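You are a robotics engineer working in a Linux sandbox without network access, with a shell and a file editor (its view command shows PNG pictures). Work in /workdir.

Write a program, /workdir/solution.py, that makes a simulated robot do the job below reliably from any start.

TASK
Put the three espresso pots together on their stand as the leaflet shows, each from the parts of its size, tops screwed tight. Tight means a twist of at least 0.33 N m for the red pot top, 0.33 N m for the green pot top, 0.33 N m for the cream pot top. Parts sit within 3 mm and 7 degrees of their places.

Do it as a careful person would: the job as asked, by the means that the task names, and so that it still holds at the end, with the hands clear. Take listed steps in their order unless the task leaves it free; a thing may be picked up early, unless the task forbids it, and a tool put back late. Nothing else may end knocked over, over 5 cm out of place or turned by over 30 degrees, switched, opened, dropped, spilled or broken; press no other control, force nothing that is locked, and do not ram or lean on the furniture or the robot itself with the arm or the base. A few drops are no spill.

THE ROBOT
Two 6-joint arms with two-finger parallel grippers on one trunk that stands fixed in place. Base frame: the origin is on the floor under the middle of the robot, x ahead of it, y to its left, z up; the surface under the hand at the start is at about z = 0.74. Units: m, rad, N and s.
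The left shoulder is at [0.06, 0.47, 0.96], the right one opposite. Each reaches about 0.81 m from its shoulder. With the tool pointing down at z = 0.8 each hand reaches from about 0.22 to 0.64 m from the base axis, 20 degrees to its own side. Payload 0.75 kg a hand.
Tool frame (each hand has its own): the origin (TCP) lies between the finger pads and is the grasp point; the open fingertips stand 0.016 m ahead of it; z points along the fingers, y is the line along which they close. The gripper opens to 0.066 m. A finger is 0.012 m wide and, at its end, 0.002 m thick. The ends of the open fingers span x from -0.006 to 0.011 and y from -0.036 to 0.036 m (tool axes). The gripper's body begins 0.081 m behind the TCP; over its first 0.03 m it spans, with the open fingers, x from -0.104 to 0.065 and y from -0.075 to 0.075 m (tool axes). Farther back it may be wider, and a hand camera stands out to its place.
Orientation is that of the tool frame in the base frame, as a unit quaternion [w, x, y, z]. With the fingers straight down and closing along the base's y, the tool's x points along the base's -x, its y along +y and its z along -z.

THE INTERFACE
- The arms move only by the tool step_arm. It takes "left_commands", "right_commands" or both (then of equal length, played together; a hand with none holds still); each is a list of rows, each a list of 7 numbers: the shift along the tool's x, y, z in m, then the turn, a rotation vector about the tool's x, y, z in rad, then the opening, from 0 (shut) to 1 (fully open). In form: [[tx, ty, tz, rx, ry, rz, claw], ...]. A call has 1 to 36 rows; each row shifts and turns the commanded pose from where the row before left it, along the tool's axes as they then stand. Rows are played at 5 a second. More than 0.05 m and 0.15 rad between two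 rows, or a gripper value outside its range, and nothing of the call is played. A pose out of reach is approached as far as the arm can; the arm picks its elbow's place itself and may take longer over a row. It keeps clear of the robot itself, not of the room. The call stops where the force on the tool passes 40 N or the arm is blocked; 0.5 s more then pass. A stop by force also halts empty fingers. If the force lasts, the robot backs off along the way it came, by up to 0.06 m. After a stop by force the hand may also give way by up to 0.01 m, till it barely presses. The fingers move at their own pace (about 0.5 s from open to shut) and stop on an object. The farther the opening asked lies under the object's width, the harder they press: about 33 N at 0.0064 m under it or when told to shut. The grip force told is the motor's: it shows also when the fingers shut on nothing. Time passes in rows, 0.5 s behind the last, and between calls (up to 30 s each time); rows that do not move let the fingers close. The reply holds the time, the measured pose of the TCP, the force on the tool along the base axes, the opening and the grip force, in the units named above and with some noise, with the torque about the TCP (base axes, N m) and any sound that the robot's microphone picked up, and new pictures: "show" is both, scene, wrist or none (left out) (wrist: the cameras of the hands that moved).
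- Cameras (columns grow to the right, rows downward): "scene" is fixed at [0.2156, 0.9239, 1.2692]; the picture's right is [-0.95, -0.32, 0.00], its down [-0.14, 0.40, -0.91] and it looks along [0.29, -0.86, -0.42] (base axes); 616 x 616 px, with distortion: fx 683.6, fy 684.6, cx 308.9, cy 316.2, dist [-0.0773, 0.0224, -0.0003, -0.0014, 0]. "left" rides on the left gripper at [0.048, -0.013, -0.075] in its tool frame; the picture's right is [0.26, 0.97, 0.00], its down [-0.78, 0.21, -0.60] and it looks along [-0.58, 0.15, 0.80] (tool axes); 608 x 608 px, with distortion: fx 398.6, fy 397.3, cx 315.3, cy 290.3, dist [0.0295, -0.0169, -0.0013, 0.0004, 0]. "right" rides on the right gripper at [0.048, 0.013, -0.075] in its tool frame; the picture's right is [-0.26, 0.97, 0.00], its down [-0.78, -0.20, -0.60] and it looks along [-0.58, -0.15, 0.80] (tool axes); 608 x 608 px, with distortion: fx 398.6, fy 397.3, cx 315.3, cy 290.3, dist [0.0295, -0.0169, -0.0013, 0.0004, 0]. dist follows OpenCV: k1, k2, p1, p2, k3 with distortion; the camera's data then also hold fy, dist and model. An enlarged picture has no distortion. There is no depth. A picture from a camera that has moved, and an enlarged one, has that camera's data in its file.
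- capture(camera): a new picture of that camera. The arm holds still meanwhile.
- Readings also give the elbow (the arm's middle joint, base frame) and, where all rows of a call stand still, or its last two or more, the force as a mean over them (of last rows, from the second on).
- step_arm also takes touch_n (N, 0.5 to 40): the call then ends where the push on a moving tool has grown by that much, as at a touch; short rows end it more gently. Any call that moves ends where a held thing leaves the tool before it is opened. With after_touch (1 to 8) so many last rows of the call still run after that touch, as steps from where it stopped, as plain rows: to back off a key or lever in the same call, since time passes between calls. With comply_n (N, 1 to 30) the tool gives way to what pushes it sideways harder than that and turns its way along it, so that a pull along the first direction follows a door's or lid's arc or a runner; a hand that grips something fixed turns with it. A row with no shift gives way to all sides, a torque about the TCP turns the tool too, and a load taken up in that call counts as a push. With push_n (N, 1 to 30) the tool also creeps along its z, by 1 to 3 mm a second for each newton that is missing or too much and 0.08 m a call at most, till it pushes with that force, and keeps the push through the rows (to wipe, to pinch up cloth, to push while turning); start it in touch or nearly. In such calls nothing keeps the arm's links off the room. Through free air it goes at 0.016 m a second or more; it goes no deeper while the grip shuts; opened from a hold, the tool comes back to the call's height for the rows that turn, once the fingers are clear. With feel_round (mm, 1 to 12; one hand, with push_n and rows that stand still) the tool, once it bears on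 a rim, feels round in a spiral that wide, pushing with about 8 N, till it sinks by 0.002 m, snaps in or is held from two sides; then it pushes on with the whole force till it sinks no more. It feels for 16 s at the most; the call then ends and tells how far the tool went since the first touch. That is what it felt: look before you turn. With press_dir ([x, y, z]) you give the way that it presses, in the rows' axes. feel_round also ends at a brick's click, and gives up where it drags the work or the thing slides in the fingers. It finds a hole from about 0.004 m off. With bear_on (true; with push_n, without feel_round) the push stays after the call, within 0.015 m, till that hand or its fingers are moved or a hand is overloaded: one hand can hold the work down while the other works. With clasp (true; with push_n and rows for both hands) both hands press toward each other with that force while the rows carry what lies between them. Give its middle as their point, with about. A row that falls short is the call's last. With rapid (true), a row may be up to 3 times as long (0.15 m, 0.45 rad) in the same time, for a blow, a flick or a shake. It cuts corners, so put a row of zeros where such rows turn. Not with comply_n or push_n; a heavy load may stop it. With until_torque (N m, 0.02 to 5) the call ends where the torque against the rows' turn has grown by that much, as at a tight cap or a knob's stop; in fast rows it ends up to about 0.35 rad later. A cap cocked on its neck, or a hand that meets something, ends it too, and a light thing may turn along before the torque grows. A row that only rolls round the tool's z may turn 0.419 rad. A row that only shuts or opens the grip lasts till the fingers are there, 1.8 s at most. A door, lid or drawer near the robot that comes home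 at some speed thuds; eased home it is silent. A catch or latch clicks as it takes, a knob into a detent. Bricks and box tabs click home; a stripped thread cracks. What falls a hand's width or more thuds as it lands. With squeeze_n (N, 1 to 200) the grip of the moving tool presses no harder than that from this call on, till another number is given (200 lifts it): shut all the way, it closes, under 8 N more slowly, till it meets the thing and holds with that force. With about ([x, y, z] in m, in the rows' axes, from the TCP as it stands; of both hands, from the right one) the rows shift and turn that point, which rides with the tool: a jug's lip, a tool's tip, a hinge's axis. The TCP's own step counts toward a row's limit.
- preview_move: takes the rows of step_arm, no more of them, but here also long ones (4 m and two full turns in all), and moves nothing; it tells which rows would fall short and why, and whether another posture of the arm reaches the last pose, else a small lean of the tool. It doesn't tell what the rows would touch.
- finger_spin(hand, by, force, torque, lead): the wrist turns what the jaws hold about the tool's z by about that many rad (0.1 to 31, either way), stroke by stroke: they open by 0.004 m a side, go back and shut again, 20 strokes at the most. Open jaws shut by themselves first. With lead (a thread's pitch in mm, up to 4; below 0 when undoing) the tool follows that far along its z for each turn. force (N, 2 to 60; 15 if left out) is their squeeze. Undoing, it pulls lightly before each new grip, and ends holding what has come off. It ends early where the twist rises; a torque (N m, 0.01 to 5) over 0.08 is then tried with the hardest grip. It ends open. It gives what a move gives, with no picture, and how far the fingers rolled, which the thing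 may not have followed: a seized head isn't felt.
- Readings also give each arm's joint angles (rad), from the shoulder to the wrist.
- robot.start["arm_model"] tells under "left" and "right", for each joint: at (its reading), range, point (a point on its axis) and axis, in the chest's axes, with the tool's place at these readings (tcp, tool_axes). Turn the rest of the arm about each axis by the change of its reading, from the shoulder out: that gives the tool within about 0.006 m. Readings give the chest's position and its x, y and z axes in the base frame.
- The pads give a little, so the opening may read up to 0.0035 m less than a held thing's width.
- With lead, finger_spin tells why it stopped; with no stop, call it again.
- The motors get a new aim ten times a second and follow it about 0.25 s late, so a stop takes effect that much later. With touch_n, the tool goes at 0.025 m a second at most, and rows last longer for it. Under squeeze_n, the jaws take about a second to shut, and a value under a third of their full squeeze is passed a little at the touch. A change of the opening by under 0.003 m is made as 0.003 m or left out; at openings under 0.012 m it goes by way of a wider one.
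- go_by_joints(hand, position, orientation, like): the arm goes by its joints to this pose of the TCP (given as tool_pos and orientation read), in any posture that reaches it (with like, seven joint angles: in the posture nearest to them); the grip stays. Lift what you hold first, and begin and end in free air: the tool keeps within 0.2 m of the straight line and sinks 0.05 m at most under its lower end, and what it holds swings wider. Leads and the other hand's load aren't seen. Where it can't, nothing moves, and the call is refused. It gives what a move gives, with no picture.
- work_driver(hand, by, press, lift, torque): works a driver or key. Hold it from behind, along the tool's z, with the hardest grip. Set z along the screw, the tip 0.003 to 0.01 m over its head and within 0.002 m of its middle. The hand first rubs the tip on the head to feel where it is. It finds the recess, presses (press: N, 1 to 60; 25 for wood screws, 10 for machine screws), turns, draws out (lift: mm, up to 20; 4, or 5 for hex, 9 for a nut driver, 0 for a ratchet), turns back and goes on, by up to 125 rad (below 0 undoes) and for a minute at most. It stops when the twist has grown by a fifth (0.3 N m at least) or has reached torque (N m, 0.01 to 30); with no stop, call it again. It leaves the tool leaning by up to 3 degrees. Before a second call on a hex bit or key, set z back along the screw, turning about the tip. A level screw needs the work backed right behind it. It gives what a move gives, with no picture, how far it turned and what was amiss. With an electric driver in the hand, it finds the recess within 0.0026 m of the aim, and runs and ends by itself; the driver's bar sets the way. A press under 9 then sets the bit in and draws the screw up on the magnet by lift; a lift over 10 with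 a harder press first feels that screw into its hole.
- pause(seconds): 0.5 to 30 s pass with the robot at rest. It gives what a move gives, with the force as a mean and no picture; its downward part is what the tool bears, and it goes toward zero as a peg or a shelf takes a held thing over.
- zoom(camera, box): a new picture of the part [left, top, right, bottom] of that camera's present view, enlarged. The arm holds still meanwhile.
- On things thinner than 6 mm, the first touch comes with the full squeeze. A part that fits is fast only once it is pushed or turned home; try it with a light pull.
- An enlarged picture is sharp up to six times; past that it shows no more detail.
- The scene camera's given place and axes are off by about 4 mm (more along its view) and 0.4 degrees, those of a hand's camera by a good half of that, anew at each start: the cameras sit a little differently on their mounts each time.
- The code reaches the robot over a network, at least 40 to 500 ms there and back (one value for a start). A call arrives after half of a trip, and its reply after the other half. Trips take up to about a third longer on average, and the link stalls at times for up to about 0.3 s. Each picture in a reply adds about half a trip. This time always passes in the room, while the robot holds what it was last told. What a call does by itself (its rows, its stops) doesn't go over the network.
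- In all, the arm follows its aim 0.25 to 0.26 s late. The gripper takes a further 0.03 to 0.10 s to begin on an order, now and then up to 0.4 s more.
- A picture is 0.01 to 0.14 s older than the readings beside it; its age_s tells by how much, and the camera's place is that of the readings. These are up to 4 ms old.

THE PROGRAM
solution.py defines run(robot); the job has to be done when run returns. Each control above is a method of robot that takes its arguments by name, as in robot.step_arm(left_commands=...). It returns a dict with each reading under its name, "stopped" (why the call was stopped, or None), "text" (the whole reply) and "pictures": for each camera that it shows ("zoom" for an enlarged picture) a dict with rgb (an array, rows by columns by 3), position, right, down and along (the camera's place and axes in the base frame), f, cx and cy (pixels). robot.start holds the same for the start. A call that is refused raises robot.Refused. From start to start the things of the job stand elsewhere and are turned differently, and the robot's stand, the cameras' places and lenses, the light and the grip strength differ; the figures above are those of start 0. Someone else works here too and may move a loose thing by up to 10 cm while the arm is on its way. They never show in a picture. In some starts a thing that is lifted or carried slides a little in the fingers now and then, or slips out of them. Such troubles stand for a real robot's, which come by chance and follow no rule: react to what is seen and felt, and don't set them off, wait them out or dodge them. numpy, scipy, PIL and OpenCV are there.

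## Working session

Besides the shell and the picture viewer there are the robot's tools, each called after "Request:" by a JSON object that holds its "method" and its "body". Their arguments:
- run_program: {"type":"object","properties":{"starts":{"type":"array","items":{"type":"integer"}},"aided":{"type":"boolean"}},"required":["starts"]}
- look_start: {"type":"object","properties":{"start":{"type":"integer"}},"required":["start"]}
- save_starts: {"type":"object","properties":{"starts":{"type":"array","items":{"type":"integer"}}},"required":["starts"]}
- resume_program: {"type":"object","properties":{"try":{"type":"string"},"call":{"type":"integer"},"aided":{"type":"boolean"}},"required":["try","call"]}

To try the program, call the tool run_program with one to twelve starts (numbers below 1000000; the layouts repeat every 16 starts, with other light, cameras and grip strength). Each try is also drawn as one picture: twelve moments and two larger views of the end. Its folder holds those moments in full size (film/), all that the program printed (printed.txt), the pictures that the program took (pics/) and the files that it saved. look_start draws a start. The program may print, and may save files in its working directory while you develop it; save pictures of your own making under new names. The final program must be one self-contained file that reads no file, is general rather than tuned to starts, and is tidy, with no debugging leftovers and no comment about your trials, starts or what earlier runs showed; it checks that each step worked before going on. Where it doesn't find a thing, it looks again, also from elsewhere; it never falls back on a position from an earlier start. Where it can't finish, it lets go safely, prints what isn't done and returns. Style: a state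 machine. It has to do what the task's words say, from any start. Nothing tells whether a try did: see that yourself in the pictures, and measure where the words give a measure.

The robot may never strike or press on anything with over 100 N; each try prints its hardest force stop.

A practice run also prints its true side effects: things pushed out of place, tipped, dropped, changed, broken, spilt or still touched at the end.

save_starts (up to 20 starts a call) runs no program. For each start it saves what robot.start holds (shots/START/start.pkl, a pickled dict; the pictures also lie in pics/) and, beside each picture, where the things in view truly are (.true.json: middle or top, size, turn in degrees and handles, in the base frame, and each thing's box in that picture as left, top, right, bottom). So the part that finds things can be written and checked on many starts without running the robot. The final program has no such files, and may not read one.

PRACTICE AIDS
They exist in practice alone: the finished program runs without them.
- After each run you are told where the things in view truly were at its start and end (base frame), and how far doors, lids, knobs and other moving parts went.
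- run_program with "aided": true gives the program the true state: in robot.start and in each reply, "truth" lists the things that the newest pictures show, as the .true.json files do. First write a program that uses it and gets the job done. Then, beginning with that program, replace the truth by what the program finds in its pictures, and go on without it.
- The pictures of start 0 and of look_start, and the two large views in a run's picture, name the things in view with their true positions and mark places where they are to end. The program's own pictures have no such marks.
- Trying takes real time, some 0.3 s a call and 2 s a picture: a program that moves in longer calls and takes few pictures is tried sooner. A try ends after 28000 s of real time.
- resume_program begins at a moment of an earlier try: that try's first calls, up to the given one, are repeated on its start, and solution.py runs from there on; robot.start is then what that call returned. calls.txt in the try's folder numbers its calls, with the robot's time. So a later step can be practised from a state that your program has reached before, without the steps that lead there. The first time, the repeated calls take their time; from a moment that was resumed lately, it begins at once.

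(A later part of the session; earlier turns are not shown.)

```bash
cd /workdir; wc -c src/*; cat src/10_base.py src/20_arm.py
```

```text
  2273 src/10_base.py
 12932 src/20_arm.py
  9466 src/30_vision.py
  7226 src/40_shapes.py
 14285 src/42_parts.py
 19231 src/45_search.py
  5193 src/50_hand.py
 11906 src/60_plan.py
 26240 src/70_job.py
108752 total
import itertools
from collections import namedtuple

import cv2
import numpy as np
from scipy import fft, special
from scipy.spatial.transform import Rotation

MM = 0.001
DEG = np.pi / 180
X, Y, Z = 0, 1, 2
TABLE = 0.74
BOARD = TABLE + 8 * MM


class Trouble(Exception):
    """A step did not have the outcome that it should have."""


# ---------------------------------------------------------------- geometry

def turn(axis, angle):
    """Pose (4 x 4) turned about a coordinate axis; an array of angles gives an array of poses."""
    angle = np.asarray(angle, float)
    pose = np.zeros(angle.shape + (4, 4)) + np.eye(4)
    i, j = (axis + 1) % 3, (axis + 2) % 3
    pose[..., i, i] = pose[..., j, j] = np.cos(angle)
    pose[..., j, i] = np.sin(angle)
    pose[..., i, j] = -np.sin(angle)
    return pose


def shift(x=0.0, y=0.0, z=0.0):
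    pose = np.eye(4)
    pose[:3, 3] = x, y, z
    return pose


def nudged(pose, step):
    """The pose shifted by step[:3] and turned about its own origin by step[3:], in the outer axes."""
    result = pose.copy()
    result[:3, 3] += step[:3]
    result[:3, :3] = cv2.Rodrigues(np.array(step[3:6], float))[0] @ pose[:3, :3]
    return result


def between(first, second):
    """The step that nudges the first pose into the second."""
    twist = Rotation.from_matrix(second[:3, :3] @ first[:3, :3].T).as_rotvec()
    return np.r_[second[:3, 3] - first[:3, 3], twist]


def inverse(pose):
    return np.linalg.inv(pose)


def apply(pose, points):
    return np.asarray(points) @ np.swapaxes(pose[..., :3, :3], -1, -2) + (
        pose[..., None, :3, 3] if pose.ndim > 2 else pose[:3, 3])


def length(vectors):
    return np.linalg.norm(vectors, axis=-1)


def unit(vectors):
    return vectors / (length(vectors)[..., None] + 1e-12)


def wrapped(angle, period=2 * np.pi):
    return (angle + period / 2) % period - period / 2


def tilt_of(pose):
    return np.arccos(np.clip(pose[2, 2], -1, 1))


def lying(pose):
    return tilt_of(pose) > 45 * DEG


def yaw_of(pose):
    return np.arctan2(pose[1, 0] - pose[0, 1], pose[0, 0] + pose[1, 1])


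def tool_down(heading, lean=0.0):
    """Tool pose with the fingers down, leant toward the heading and closing across it."""
    return turn(Z, heading) @ turn(Y, np.pi - lean)


# ---------------------------------------------------------------- the arms

UPPER_ARM, FOREARM, HAND, ELBOW_BEND = 0.3059, 0.3001, 0.1998, 0.196
FULL_OPENING = 66 * MM
REAL_JOINTS = [0, 1, 3, 4, 5, 6]
JOINT_RANGE = np.array([[-3.0, -1.7, 0.5, -2.95, 0.17, -3.0], [3.0, 1.205, 3.0, 2.95, 2.14, 3.0]])
LAG = np.array([[-2, 0, -7, -1, -5, -2], [2, 6, 1, 1, -1, 2]]) * 1e-3
SHOULDER_LAG_PER_LEVER = np.array([-0.09, -0.025])
STIFFNESS = np.array([170, 275, 280, 75, 75, 14.0])
STEP_DOUBT = np.array([1.2, 1.5, 2.5, 2, 2.5, 3]) * 1e-3
REVERSAL_DOUBT = np.array([1.6, 9, 4, 2.2, 3.2, 3.5]) * 1e-3


class Arm:
    """Kinematics of one arm, and moves that allow for the sag and friction of its soft joints.

    Joint vectors are as the motors read them. Poses are true ones: they include the joint
    offsets, the flex and the base's misplacement that the calibration has found.
    """

    def __init__(self, robot, side):
        self.robot, self.side = robot, side
        self.mirror = -1 if side == "left" else 1
        self.signs = np.array([self.mirror, 1, 1, self.mirror, 1, self.mirror])
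        start = robot.start
        self.shoulder = np.add(start["arm_model"][side]["point"][1], start["chest position"])
        self.offsets, self.flex, self.base = np.zeros(6), np.zeros(6), np.eye(4)
        self.trim = np.zeros(6)
        self.rising = np.ones(6, bool)
        self.claw = 1.0
        self.read(start)
        self.aim, self.lately = self.q.copy(), self.q
        tool = self.frames(self.q)[5]
        self.mount = inverse(tool) @ camera_pose(start["pictures"][side])

    def frames(self, q):
        """The frame of each joint; the last is the tool's."""
        q = np.asarray(q)
        waist = shift(*self.shoulder) @ turn(Z, q[..., 0])
        upper = waist @ turn(Y, q[..., 1] + ELBOW_BEND)
        fore = upper @ shift(z=UPPER_ARM) @ turn(Y, q[..., 2] - ELBOW_BEND)
        roll = fore @ shift(z=FOREARM) @ turn(Z, q[..., 3])
        wrist = roll @ turn(Y, q[..., 4])
        return waist, upper, fore, roll, wrist, wrist @ shift(z=HAND) @ turn(Z, q[..., 5])

    def jacobian(self, q, point=(0, 0, 0)):
        """Motion of a point of the tool, and the tool's turn, per radian of each joint."""
        frames = self.frames(q)
        tip = (frames[5] @ shift(*point))[..., :3, 3]
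        axes = np.stack([f[..., :3, k] for f, k in zip(frames, (Z, Y, Y, Z, Y, Z))], -2)
        levers = tip[..., None, :] - np.stack([f[..., :3, 3] for f in frames], -2)
        return np.swapaxes(np.concatenate([np.cross(axes, levers), axes], -1), -1, -2)

    def levers(self, q):
        return -self.jacobian(q)[..., 2, :]

    def pose(self, q=None):
        q = self.q if q is None else q
        return self.base @ self.frames(q + self.offsets + self.flex * self.levers(q))[5]

    def solve(self, pose):
        """Joint angles of an ideal arm for a tool pose; NaN where it is out of reach."""
        wrist = pose[..., :3, 3] - HAND * pose[..., :3, 2] - self.shoulder
        waist = np.arctan2(wrist[..., 1], wrist[..., 0])
        out, up = np.hypot(wrist[..., 0], wrist[..., 1]), wrist[..., 2]
        cosine = (out ** 2 + up ** 2 - UPPER_ARM ** 2 - FOREARM ** 2) / (2 * UPPER_ARM * FOREARM)
        bend = np.arccos(np.where(np.abs(cosine) < 1, cosine, np.nan))
        upper = np.arctan2(out, up) - np.arctan2(FOREARM * np.sin(bend), UPPER_ARM + FOREARM * np.cos(bend))
        m = turn(Y, -upper - bend) @ turn(Z, -waist) @ pose
        return np.stack([waist, upper - ELBOW_BEND, bend + ELBOW_BEND,
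                         np.arctan2(m[..., 1, 2], m[..., 0, 2]), np.arccos(np.clip(m[..., 2, 2], -1, 1)),
                         np.arctan2(m[..., 2, 1], -m[..., 2, 0])], -1)

    def joints(self, pose):
        """The readings at which the tool truly has this pose."""
        q = self.solve(inverse(self.base) @ pose) - self.offsets
        return q - self.flex * self.levers(q)

    def margin(self, q):
        """How far joint vectors stay within the usable range; negative if they do not."""
        return np.nan_to_num(np.minimum(q - JOINT_RANGE[0], JOINT_RANGE[1] - q).min(-1), nan=-1.0)

    def read(self, reply):
        """Takes in the readings of a reply; the finely given TCP refines the coarse joint angles."""
        q = np.array(reply[self.side + "_joint angles"])[REAL_JOINTS] * self.signs
        slope = self.jacobian(q)[:3]
        miss = reply[self.side + "_tool_pos"] - self.frames(q)[5][:3, 3]
        self.q = q + slope.T @ np.linalg.solve(slope @ slope.T + 0.03 * np.eye(3), miss)
        self.opening, self.force = reply[self.side + "_opening"], length(reply[self.side + "_force"])
        self.twist = reply[self.side + "_wrist_torque"][Z]
        self.reply = reply
        return reply

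    def lag(self, q, rising):
        """How far the command has to lead the joints while each of them rises or falls."""
        lag = np.where(rising, LAG[1], LAG[0])
        lag[1] += SHOULDER_LAG_PER_LEVER[int(rising[1])] * self.levers(q)[1]
        return lag

    def at_ease(self):
        """The command that keeps the arm where it is without a push."""
        return self.q + (self.lag(self.q, np.ones(6, bool)) + self.lag(self.q, np.zeros(6, bool))) / 2

    def rows(self, aims, claw):
        """Rows for step_arm that take the commanded pose through these joint vectors."""
        rows = []
        poses = self.frames(np.vstack([self.aim, aims]))[5]
        for last, pose in zip(poses, poses[1:]):
            step = between(last, pose)
            count = int(max(length(step[:3]) / 0.049, length(step[3:]) / 0.148)) + 1
            for k in range(count):
                axes = nudged(last, step * k / count)[:3, :3]
                rows.append([*(step[:3] @ axes / count), *(step[3:] @ axes / count), claw])
        self.aim = np.array(aims[-1])
        return np.array(rows).tolist()

    def send(self, aims, **options):
        rows = self.rows(aims, self.claw)
        for first in range(0, len(rows), 36):
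            command = {self.side + "_commands": rows[first:first + 36]}
            reply = self.read(self.robot.step_arm(**command, **options))
            self.lately = aims[max(length(aims - self.q).argmin() - 3, 0)]
            if reply["stopped"]:
                self.aim, self.trim, self.rising[1] = self.q.copy(), np.zeros(6), True
                raise Trouble(f"the {self.side} arm was stopped: {reply['stopped']}")
        return reply

    def synchronise(self):
        """Makes the commanded pose known again by sending the arm to where it already is."""
        self.aim = self.at_ease()
        pose = self.frames(self.aim)[5]
        x, y, z, w = Rotation.from_matrix(pose[:3, :3]).as_quat()
        self.read(self.robot.go_by_joints(hand=self.side, position=pose[:3, 3].tolist(), orientation=[w, x, y, z],
                                          like=self.reply[self.side + "_joint angles"]))

    def paced(self, path, speed):
        """One joint vector a row along the path, with a gentle start and end."""
        poses = self.frames(path)[5]
        turned = length(np.diff(poses[:, :3, :3], axis=0).reshape(-1, 9)) / np.sqrt(2)
        cost = np.max([length(np.diff(poses[:, :3, 3], axis=0)) / 0.04, turned / 0.125,
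                       np.abs(np.diff(path, axis=0)).max(1) / 0.2], axis=0) / speed
        cost = np.r_[0, np.cumsum(cost + 1e-9)]
        count = int(np.ceil(cost[-1] + 1.4))
        steps = np.minimum(np.minimum(np.arange(count), np.arange(count)[::-1]) + 1.0, 2.5)
        moments = np.cumsum(steps) / steps.sum() * cost[-1]
        return np.stack([np.interp(moments, cost, column) for column in path.T], 1)

    def order(self, q, point=(0, 0, 0), push=0):
        """The command that holds the arm at q while a point of the tool pushes down with so many newtons."""
        return q + self.lag(q, self.rising) + self.trim - push * self.jacobian(q, point)[Z] / STIFFNESS

    def follow(self, path, speed=1.0, rest=0, point=(0, 0, 0), push=0):
        """Moves along a path of joint vectors. After a rest in free air, the lag that is left trims the next move."""
        if self.margin(path[1:]).min() < -0.04:
            raise Trouble(f"a pose is out of the {self.side} arm's reach")
        points = self.paced(path, speed)
        aims = []
        for step, q in zip(np.diff(np.vstack([path[0], points]), axis=0), points):
            self.rising = np.where(np.abs(step) > 3e-4, step > 0, self.rising)
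            self.trim = self.trim * np.exp(-np.abs(step).max() / 0.2)
            aims.append(self.order(q, point, push))
        self.send(aims + aims[-1:] * rest)
        if rest and not push:
            self.learn_trim()

    def press(self, q, point, pushes, opening):
        """Stays at q, sets the fingers, and pushes down with each force in turn."""
        self.open_to(opening)
        self.send([self.order(q, point, push) for push in pushes])

    def learn_trim(self):
        self.trim = np.clip(self.aim - self.q - self.lag(self.q, self.rising), -0.025, 0.025)

    def straight(self, *poses):
        """Joint path along straight lines from the present pose through the poses."""
        corners = [self.pose(), *poses]
        return self.joints(np.array([corners[0]] + [
            nudged(a, between(a, b) * share) for a, b in zip(corners, corners[1:]) for share in np.linspace(0.1, 1, 10)]))

    def glide(self, *poses, **options):
        self.follow(self.straight(*poses), **options)

    def withdraw(self, step, speed=0.4):
        """Shifts the tool by a step, or as much of it as the arm can."""
        path = self.straight(shift(*step) @ self.pose())
        able = np.cumprod(self.margin(path[1:]) > -0.04).sum()
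        if able:
            self.follow(path[:able + 1], speed)

    def miss(self, pose, point):
        """The step that takes a point of the tool to where this pose has it."""
        return between(self.pose() @ shift(*point), pose @ shift(*point))

    def inch(self, step, point, scale):
        """A small step of a point of the tool, by the joints that are the least likely to stick or jump."""
        slope, wanted = self.jacobian(self.q, point) / scale[:, None], step / scale
        best, least = np.zeros(6), np.inf
        for chosen in map(np.array, itertools.product((False, True), repeat=6)):
            if chosen.any():
                change = np.zeros(6)
                change[chosen] = np.linalg.lstsq(slope[:, chosen], wanted, rcond=None)[0]
                doubt = np.where((change > 0) == self.rising, STEP_DOUBT, REVERSAL_DOUBT) + 0.1 * np.abs(change)
                cost = np.sum((wanted - slope @ change) ** 2) + 0.5 * np.sum((doubt * length(slope.T))[chosen] ** 2)
                if cost < least:
                    best, least = change, cost
        rising = np.where(best != 0, best > 0, self.rising)
        aim = self.aim + best + self.lag(self.q, rising) - self.lag(self.q, self.rising)
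        self.rising = rising
        self.send([aim])

    def settle(self, pose, point=(0, 0, 0), across=0.4 * MM, along=0.7 * MM, tries=8, lifting=True):
        """Inches through free air until a point of the tool is where this pose has it; less strictly with each try."""
        scale = np.array([across, across, along, 0.025, 0.025, 0.05])
        for count in range(tries + 1):
            miss = self.miss(pose, point)
            miss[Z] = miss[Z] if lifting else min(miss[Z], 1 * MM)
            close = abs(miss[Z]) < along and max(length(miss[:2]) / across, *np.abs(miss / scale)[3:]) < 1 + 0.06 * count
            if close or count == tries:
                self.learn_trim()
                return close
            self.inch(miss, point, scale)

    def sink(self, pose, point, stride=3 * MM):
        """Lowers a point of the tool straight toward its place, and ends its push. False if it is held up on the way."""
        scale = np.array([0.4 * MM, 0.4 * MM, 1 * MM, 0.03, 0.03, 0.06])
        owed = 0.0
        while True:
            miss = self.miss(pose, point)
            if miss[Z] > -0.5 * MM or owed > (6.5 if miss[Z] < -2 * MM else 2.5) * MM:
                break
            step = min(stride, 1 * MM - miss[Z])
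            self.inch(np.r_[miss[:2], -step, miss[3:]], point, scale)
            owed = max(0.0, 0.9 * owed + step - (self.miss(pose, point)[Z] - miss[Z]))
        if owed > 1.5 * MM:
            self.send([self.at_ease()])
        return self.miss(pose, point)[Z] > -4.2 * MM

    def open_to(self, opening):
        """Sets the opening that the fingers take with the next move."""
        self.claw = float(np.clip(opening / FULL_OPENING, 0, 1))

    def grip(self, opening, rest=0, **options):
        self.open_to(opening)
        return self.send([self.aim] * (1 + rest), **options)


def camera_pose(picture):
    pose = shift(*picture["position"])
    pose[:3, :3] = Rotation.from_matrix(np.array([picture[k] for k in ("right", "down", "along")]).T).as_matrix()
    return pose
```

```bash
cd /workdir; cat src/30_vision.py src/40_shapes.py
```

```text
# ---------------------------------------------------------------- pictures and edge fitting

FINE = np.array([2.5, 1.5, 1, 0.6, 0.5]) * MM


class View:
    """A picture with its camera's pose, and the part of it that the fingers cover."""

    def __init__(self, picture, pose):
        self.rgb, self.pose = picture["rgb"], pose
        self.focal = np.array([picture["f"], picture.get("fy", picture["f"])])
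        self.centre = np.array([picture["cx"], picture["cy"]])
        self.distortion = np.array(picture.get("dist", np.zeros(5)), float)
        self.size = np.array(self.rgb.shape[1::-1])
        self.image, self.blurs = cv2.GaussianBlur(self.rgb.astype(np.uint16) * 256, (0, 0), 0.8), {}
        self.covered = np.zeros(self.rgb.shape[:2], np.uint8)

    @property
    def eye(self):
        return self.pose[:3, 3]

    def project(self, points):
        local = (np.asarray(points) - self.eye) @ self.pose[:3, :3]
        depth = np.maximum(local[..., 2], 5 * MM)
        x, y = local[..., 0] / depth, local[..., 1] / depth
        k1, k2, p1, p2, k3 = self.distortion
        r2 = np.minimum(x * x + y * y, 2.0)
        gain = 1 + r2 * (k1 + r2 * (k2 + r2 * k3))
        return np.stack([x * gain + 2 * p1 * x * y + p2 * (r2 + 2 * x * x),
                         y * gain + p1 * (r2 + 2 * y * y) + 2 * p2 * x * y], -1) * self.focal + self.centre

    def scale(self, point):
        """Pixels per metre at a point."""
        return self.focal[0] / max((point - self.eye) @ self.pose[:3, 2], 0.02)

    def blurred(self, width):
        level = max(0, round(np.log2(width)))
        if level not in self.blurs:
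            self.blurs[level] = cv2.GaussianBlur(self.rgb, (0, 0), 0.6 * 2 ** level)
        return self.blurs[level]

    def cover(self, hulls):
        for hull in hulls:
            corners = np.clip(self.project(hull), -20000, 20000).astype(np.int32)
            cv2.fillConvexPoly(self.covered, cv2.convexHull(corners), 1)

    def shows(self, pixels):
        inside = np.all((pixels > 3) & (pixels < self.size - 4), axis=-1)
        index = np.clip(pixels, 0, self.size - 1).astype(int)
        return inside & (self.covered[index[..., 1], index[..., 0]] == 0)

    def sample(self, pixels, image=None):
        grid = np.asarray(pixels, np.float32)
        grid = grid if grid.ndim == 3 else grid[None]
        image, depth = (self.image, 256) if image is None else (image, 1)
        values = cv2.remap(image, grid[..., 0], grid[..., 1], cv2.INTER_LINEAR, borderMode=cv2.BORDER_REPLICATE) / np.float32(depth)
        return values if np.ndim(pixels) == 3 else values[0]

    def find_edges(self, pixels, normals, signed, reach):
        """Offset along each normal to the likeliest edge within reach, and its strength."""
        steps = np.arange(-reach - 1.5, reach + 1.51, 0.5)
        line = pixels[:, None] + normals[:, None] * steps[:, None]
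        side = normals[:, None, ::-1] * [1.5, -1.5]
        profile = sum(self.sample(line + k * side) for k in (-1, 0, 1)) / 3
        change = profile[:, 2:] - profile[:, :-2]
        slope = np.where(signed[:, None], change.mean(2), length(change) / np.sqrt(3))
        middle, steps = slope[:, 1:-1], steps[2:-2]
        peak = (middle >= slope[:, :-2]) & (middle > slope[:, 2:]) & (middle > 1.0)
        merit = np.where(peak, np.abs(middle) ** 0.7 * np.exp(-0.5 * (1.3 * steps / reach) ** 2), 0)
        row, best = np.arange(len(pixels)), merit.argmax(1)
        a, b, c = (slope[row, best + k] for k in range(3))
        return steps[best] + 0.25 * (a - c) / np.minimum(a - 2 * b + c, -1e-6), np.where(merit.max(1) > 0, b, 0)


def hidden(points, eye, hiders):
    found = np.zeros(len(points), bool)
    for hider in hiders:
        back = inverse(hider.pose)
        found |= hider.shape.hides(apply(back, points), apply(back, eye), 1 * MM)
    return found


class Outline:
    """The edges of a shape that one view should show, as points with normals in the picture.

    A shape lists an edge point as nine numbers: its place, its tangent, and the direction
    of the brighter side (zero if that may be either).
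    """

    def __init__(self, shape, pose, view, hiders=()):
        edges = shape.edges(apply(inverse(pose), view.eye))
        points = apply(pose, edges[:, :3])
        keep = view.shows(view.project(points))
        keep[keep] = ~hidden(points[keep], view.eye, hiders)
        self.view, self.local = view, edges[keep, :3]
        self.pixels = view.project(points[keep])
        along, bright = (view.project(apply(pose, self.local + 1e-4 * edges[keep, k:k + 3])) - self.pixels
                         for k in (3, 6))
        self.normals = unit(along)[:, ::-1] * [1, -1]
        self.normals[(bright * self.normals).sum(1) < 0] *= -1
        self.signed = edges[keep, 6:].any(1)
        self.offsets, self.strengths = np.zeros((2, len(self.local)))

    def search(self, reach):
        if len(self.local):
            self.offsets, self.strengths = self.view.find_edges(self.pixels, self.normals, self.signed, reach)
        return self

    def misses(self, pose):
        """Distances in pixels from the edges found to the shape at this pose."""
        return ((self.view.project(apply(pose, self.local)) - self.pixels) * self.normals).sum(1) - self.offsets


def slid(shape, pose, views, reach, hiders=(), axes=np.eye(3)):
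    """The pose slid along the first two axes to where the views show the shape's edges best, and that merit."""
    step = max(0.5 * MM, reach / 16, 1 / max(view.scale(pose[:3, 3]) for view in views))
    grid = np.array(list(itertools.product(np.arange(-reach, reach + step / 2, step), repeat=2)))
    merit, count = np.zeros(len(grid)), 10
    for view in views:
        outline = Outline(shape, pose, view, hiders)
        if len(outline.local):
            points, width = apply(pose, outline.local), max(1.0, step * view.scale(pose[:3, 3]))
            slope = np.stack([view.project(points + MM * axes[:, k]) - outline.pixels for k in (X, Y)], 1) / MM
            pixels, across = outline.pixels[:, None] + grid @ slope, outline.normals[:, None] * width
            change = view.sample(pixels + across, view.blurred(width)) - view.sample(pixels - across, view.blurred(width))
            strength = np.where(outline.signed[:, None], change.mean(2), 0.8 * length(change) / np.sqrt(3))
            merit += np.tanh(strength / 25).sum(0)
            count += len(points)
    best = np.argmax(merit * (1 - 0.1 * (length(grid) / reach) ** 2))
    return shift(*(axes[:, :2] @ grid[best])) @ pose, merit[best] / count


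class Fit:
    """Pose of a shape that best matches the edges in some views, held near a prior by its spread.

    The spread gives standard deviations of a step (shift, turn) in the given axes.
    """

    def __init__(self, shape, prior, spread, views, reaches, hiders=(), start=None, axes=np.eye(3)):
        self.pose = prior if start is None else start
        stiffness = np.kron(np.eye(2), axes.T) / np.array(spread)[:, None]
        for reach in reaches:
            pixels = [max(1.5, reach * view.scale(self.pose[:3, 3])) for view in views]
            self.outlines = [Outline(shape, self.pose, v, hiders).search(p) for v, p in zip(views, pixels)]
            counts = [len(outline.local) for outline in self.outlines]
            soft = np.repeat(np.maximum(np.array(pixels) / 5, 0.5), counts)
            strengths = np.concatenate([outline.strengths for outline in self.outlines])
            trust = np.clip(strengths / 8, 0, 1) * 0.1 / soft ** 2
            slope = np.stack([self.misses(nudged(self.pose, step)) for step in np.eye(6) * 1e-6], 1)
            slope = (slope - self.misses(self.pose)[:, None]) / 1e-6
            for width in (4, 2, 1, 1):
                misses = self.misses(self.pose)
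                weights = trust / (1 + (misses / soft / width) ** 2) ** 1.5
                self.information = slope.T @ (slope * weights[:, None])
                pull = slope.T @ (weights * misses) + stiffness.T @ stiffness @ between(prior, self.pose)
                self.pose = nudged(self.pose, -np.linalg.solve(self.information + stiffness.T @ stiffness, pull))
        self.count = len(strengths)
        hits = np.clip(strengths / 5, 0, 1) * np.exp(-0.5 * (self.misses(self.pose) / (1.6 * soft)) ** 2)
        self.support = hits.sum() / (self.count + 10)

    def misses(self, pose):
        return np.concatenate([outline.misses(pose) for outline in self.outlines])


def surest(fits):
    return max(fits, key=lambda fit: fit.support)


def line_edge(start, end, bright=(0, 0, 0), count=20):
    start, end = np.array(start, float), np.array(end, float)
    shares = (np.arange(count)[:, None] + 0.5) / count
    return np.hstack([start + shares * (end - start), np.tile([*unit(end - start), *bright], (count, 1))])


def ring_edge(radius, height, outward=0, upward=0, sides=0, count=60):
    """A level circle or polygon; the brighter side lies so far outward and upward of it."""
    angle = (np.arange(count) + 0.5) * 2 * np.pi / count
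    facing = angle - wrapped(angle - np.pi / sides, 2 * np.pi / sides) if sides else angle
    radius = radius * np.cos(np.pi / sides) / np.cos(angle - facing) if sides else radius
    cos, sin, one = np.cos(facing), np.sin(facing), np.ones(count)
    return np.stack([radius * np.cos(angle), radius * np.sin(angle), height * one, -sin, cos, 0 * one,
                     outward * cos, outward * sin, upward * one], 1)


# ---------------------------------------------------------------- shapes

class Fingers:
    """Both fingers at an opening, in the tool frame. Lengths of one finger are in mm from its inner face."""

    TIP = np.array([3.0, 0, 16]) * MM
    BLADE = [(-1.8, 0, 16), (7.8, 0, 16), (7.8, 2.2, 16), (-1.8, 2.2, 16),
             (-19, 4.7, -32), (-19, 23, -32), (22, 4.7, -32), (18, 23, -32)]
    KNUCKLE = [(x, y, z) for y in (6.5, 27) for x, z in ((-19, -32), (16, -32), (24, -42), (28, -54), (20, -70), (-27, -58))]

    def __init__(self, opening):
        self.opening = opening

    def both(self, points):
        points = np.array(points) * MM + [0, self.opening / 2, 0]
        return points, points * [1, -1, 1]

    def hulls(self, margin=0.7 * MM):
        return [hull + margin * np.sign(hull - hull.mean(0)) for hull in self.both(self.BLADE) + self.both(self.KNUCKLE)]

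    def points(self):
        blade = np.linspace(self.BLADE[:4], np.array(self.BLADE)[[4, 6, 7, 5]], 5).reshape(-1, 3)
        return np.vstack(self.both(np.vstack([blade, self.KNUCKLE])))

    def edges(self, eye):
        corners = self.both([(4.7, 0, 16), (-0.7, 0, 16), (-2.6, 0.2, 13.7), (-18.3, 4.56, -30),
                             (8.42, 2.95, 14), (13.25, 13.42, -10)])
        return np.vstack([edge for side, c in zip((1, -1), corners) for edge in (
            line_edge(c[0], c[1], (0, -side, 1), 10), line_edge(c[2], c[3], (-1, -side, 0), 30),
            line_edge(c[4], c[5], (0, side, 1), 30))])


class Body:
    """A shape at a pose."""

    def __init__(self, shape, pose):
        self.shape, self.pose = shape, pose


class Ring:
    """A ring seat of the stand; the origin lies on the deck in its middle."""

    TOP, WALL, BEVEL = 6 * MM, 4.5 * MM, 0.75 * MM
    faceted = 0, 0

    def __init__(self, size):
        self.radius, self.height = (37.6 + 4 * size) * MM, 0.0

    def edges(self, eye):
        found = []
        for radius, facing in ((self.radius, 1), (self.radius - self.WALL, -1)):
            for height, upward in ((self.TOP - self.BEVEL, 1), (self.BEVEL, -1)):
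                ring = ring_edge(radius, height, upward=upward)
                found.append(ring[facing * (unit(ring[:, :2]) * unit(eye - ring[:, :3])[:, :2]).sum(1) > 0.15])
        return np.vstack(found)


class Stand:
    """The board with its three ring seats; the origin lies under its middle."""

    HALF, DECK = np.array([125, 108.5]) * MM, 12 * MM
    RINGS = [Ring(size) for size in range(3)]
    SEATS = np.array([(-72.0, -55.25, 12), (68.27, -53.25, 12), (0.17, 55.13, 12)]) * MM
    SPOTS = np.array([(-88, 70, 12), (88, 70, 12), (-3, -78, 12)]) * MM

    def edges(self, eye):
        found = [ring.edges(eye - seat) + np.r_[seat, np.zeros(6)] for ring, seat in zip(self.RINGS, self.SEATS)]
        corners = np.array([(1, 1), (-1, 1), (-1, -1), (1, -1)]) * (self.HALF - 0.6 * MM)
        for a, b in zip(corners, np.roll(corners, -1, 0)):
            outward = unit(a + b)
            if outward @ (eye[:2] - a) < 0:
                found.append(line_edge([*a, self.DECK], [*b, self.DECK], [*outward, 0], 40))
        return np.vstack(found)


class Leaflet:
    """The leaning card; the origin lies under the middle of its lower edge."""

    FACE = shift(z=4 * MM) @ turn(Y, 30 * DEG)
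    HALF_WIDTH, HEIGHT = 211 * MM, 300 * MM
    CORNERS = apply(FACE, np.array([(0, 1, 1), (0, 1, 0), (0, -1, 0), (0, -1, 1)]) * [0, HALF_WIDTH, HEIGHT])

    def edges(self, eye):
        return np.vstack([line_edge(a, b, count=40) for a, b in zip(self.CORNERS, self.CORNERS[1:])])


class Lathe:
    """A part that is round or ten-sided about its z axis, with the origin under its middle.

    All is given in mm. slices: (height, inner radius, outer radius) from bottom to top;
    faceted: the heights between which it is ten-sided; rims: (radius, height, outward, upward)
    as for ring_edge; flanks: (radius, height, radius, height, outward) of walls seen in outline;
    ribs: (radius, height, radius, height) of the edges between the ten sides.
    """

    def __init__(self, slices, rims, flanks=(), faceted=(0, 0), ribs=()):
        self.slices, self.faceted = np.array(slices) * MM, np.array(faceted) * MM
        self.rims, self.flanks = rims, flanks
        self.height, self.radius = self.slices[-1, 0], self.slices[:, 2].max()
        self.levels = np.unique(np.r_[self.slices[:, 0], np.arange(0, self.height, 4 * MM)])
        corners = turn(Z, np.arange(10) * np.pi / 5)[:, :3, :3] * MM
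        self.rings = np.vstack(
            [ring_edge(r * MM, z * MM, outward, upward, 10 * self.is_faceted(z * MM), 60 if r > 10 else 24 if r > 6 else 16)
             for r, z, outward, upward in rims]
            + [line_edge(corner @ [r0, 0, z0], corner @ [r1, 0, z1], count=7) for r0, z0, r1, z1 in ribs for corner in corners])

    def is_faceted(self, height):
        return (height > self.faceted[0]) & (height < self.faceted[1])

    def walls(self, heights):
        return (np.interp(heights, self.slices[:, 0], self.slices[:, k]) for k in (1, 2))

    def hides(self, points, eye, margin):
        """Which points have this part between them and the eye."""
        rays = eye - points
        share = (self.levels - points[:, 2:]) / (rays[:, 2:] + 1e-9)
        passed, z = (share < 1) & (share * np.abs(rays[:, 2:]) > 0.3 * MM), self.levels
        if abs(eye[Z] - self.height / 2) < length(eye[:2]):
            abreast = -(points * rays)[:, :2].sum(1, keepdims=True) / (rays[:, :2] ** 2).sum(1, keepdims=True)
            more = abreast + np.linspace(-1, 1, 7) * self.radius / length(rays)[:, None]
            heights = points[:, 2:] + more * rays[:, 2:]
            passed = np.hstack([passed, (more * length(rays)[:, None] > 3 * MM) & (heights > 0) & (heights < self.height)])
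            share, z = np.hstack([share, more]), np.hstack([np.broadcast_to(z, share.shape), heights])
        x, y = (points[:, k:k + 1] + share * rays[:, k:k + 1] for k in (X, Y))
        facet = np.cos(wrapped(np.arctan2(y, x) - np.pi / 10, np.pi / 5)) / np.cos(np.pi / 10)
        radius = np.hypot(x, y) * np.where(self.is_faceted(z), facet, 1)
        inner, outer = self.walls(z)
        outside, within = passed & (radius > outer + margin), passed & (radius < inner - margin)
        starts_outside = np.hypot(points[:, 0], points[:, 1]) > np.mean([*self.walls(points[:, 2])], 0) + margin
        starts_outside &= points[:, 2] < self.height - 4 * MM
        return (passed & ~outside & ~within).any(1) | ((outside.any(1) | starts_outside) & within.any(1))

    def edges(self, eye):
        found = [self.rings]
        bearing, distance = np.arctan2(eye[1], eye[0]), np.hypot(eye[0], eye[1])
        for r0, z0, r1, z1, outward in self.flanks:
            cosine = (r0 * MM + (eye[2] - z0 * MM) * (r1 - r0) / (z1 - z0)) / (distance + 1e-9)
            for angle in bearing + np.arccos(cosine) * np.array([1, -1]) if abs(cosine) < 1 else ():
                out = np.array([np.cos(angle), np.sin(angle), 0])
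                found.append(line_edge((r0 * out + [0, 0, z0]) * MM, (r1 * out + [0, 0, z1]) * MM, outward * out, 10))
        found = np.vstack(found)
        return found[~self.hides(found[:, :3], eye, 0)]
```

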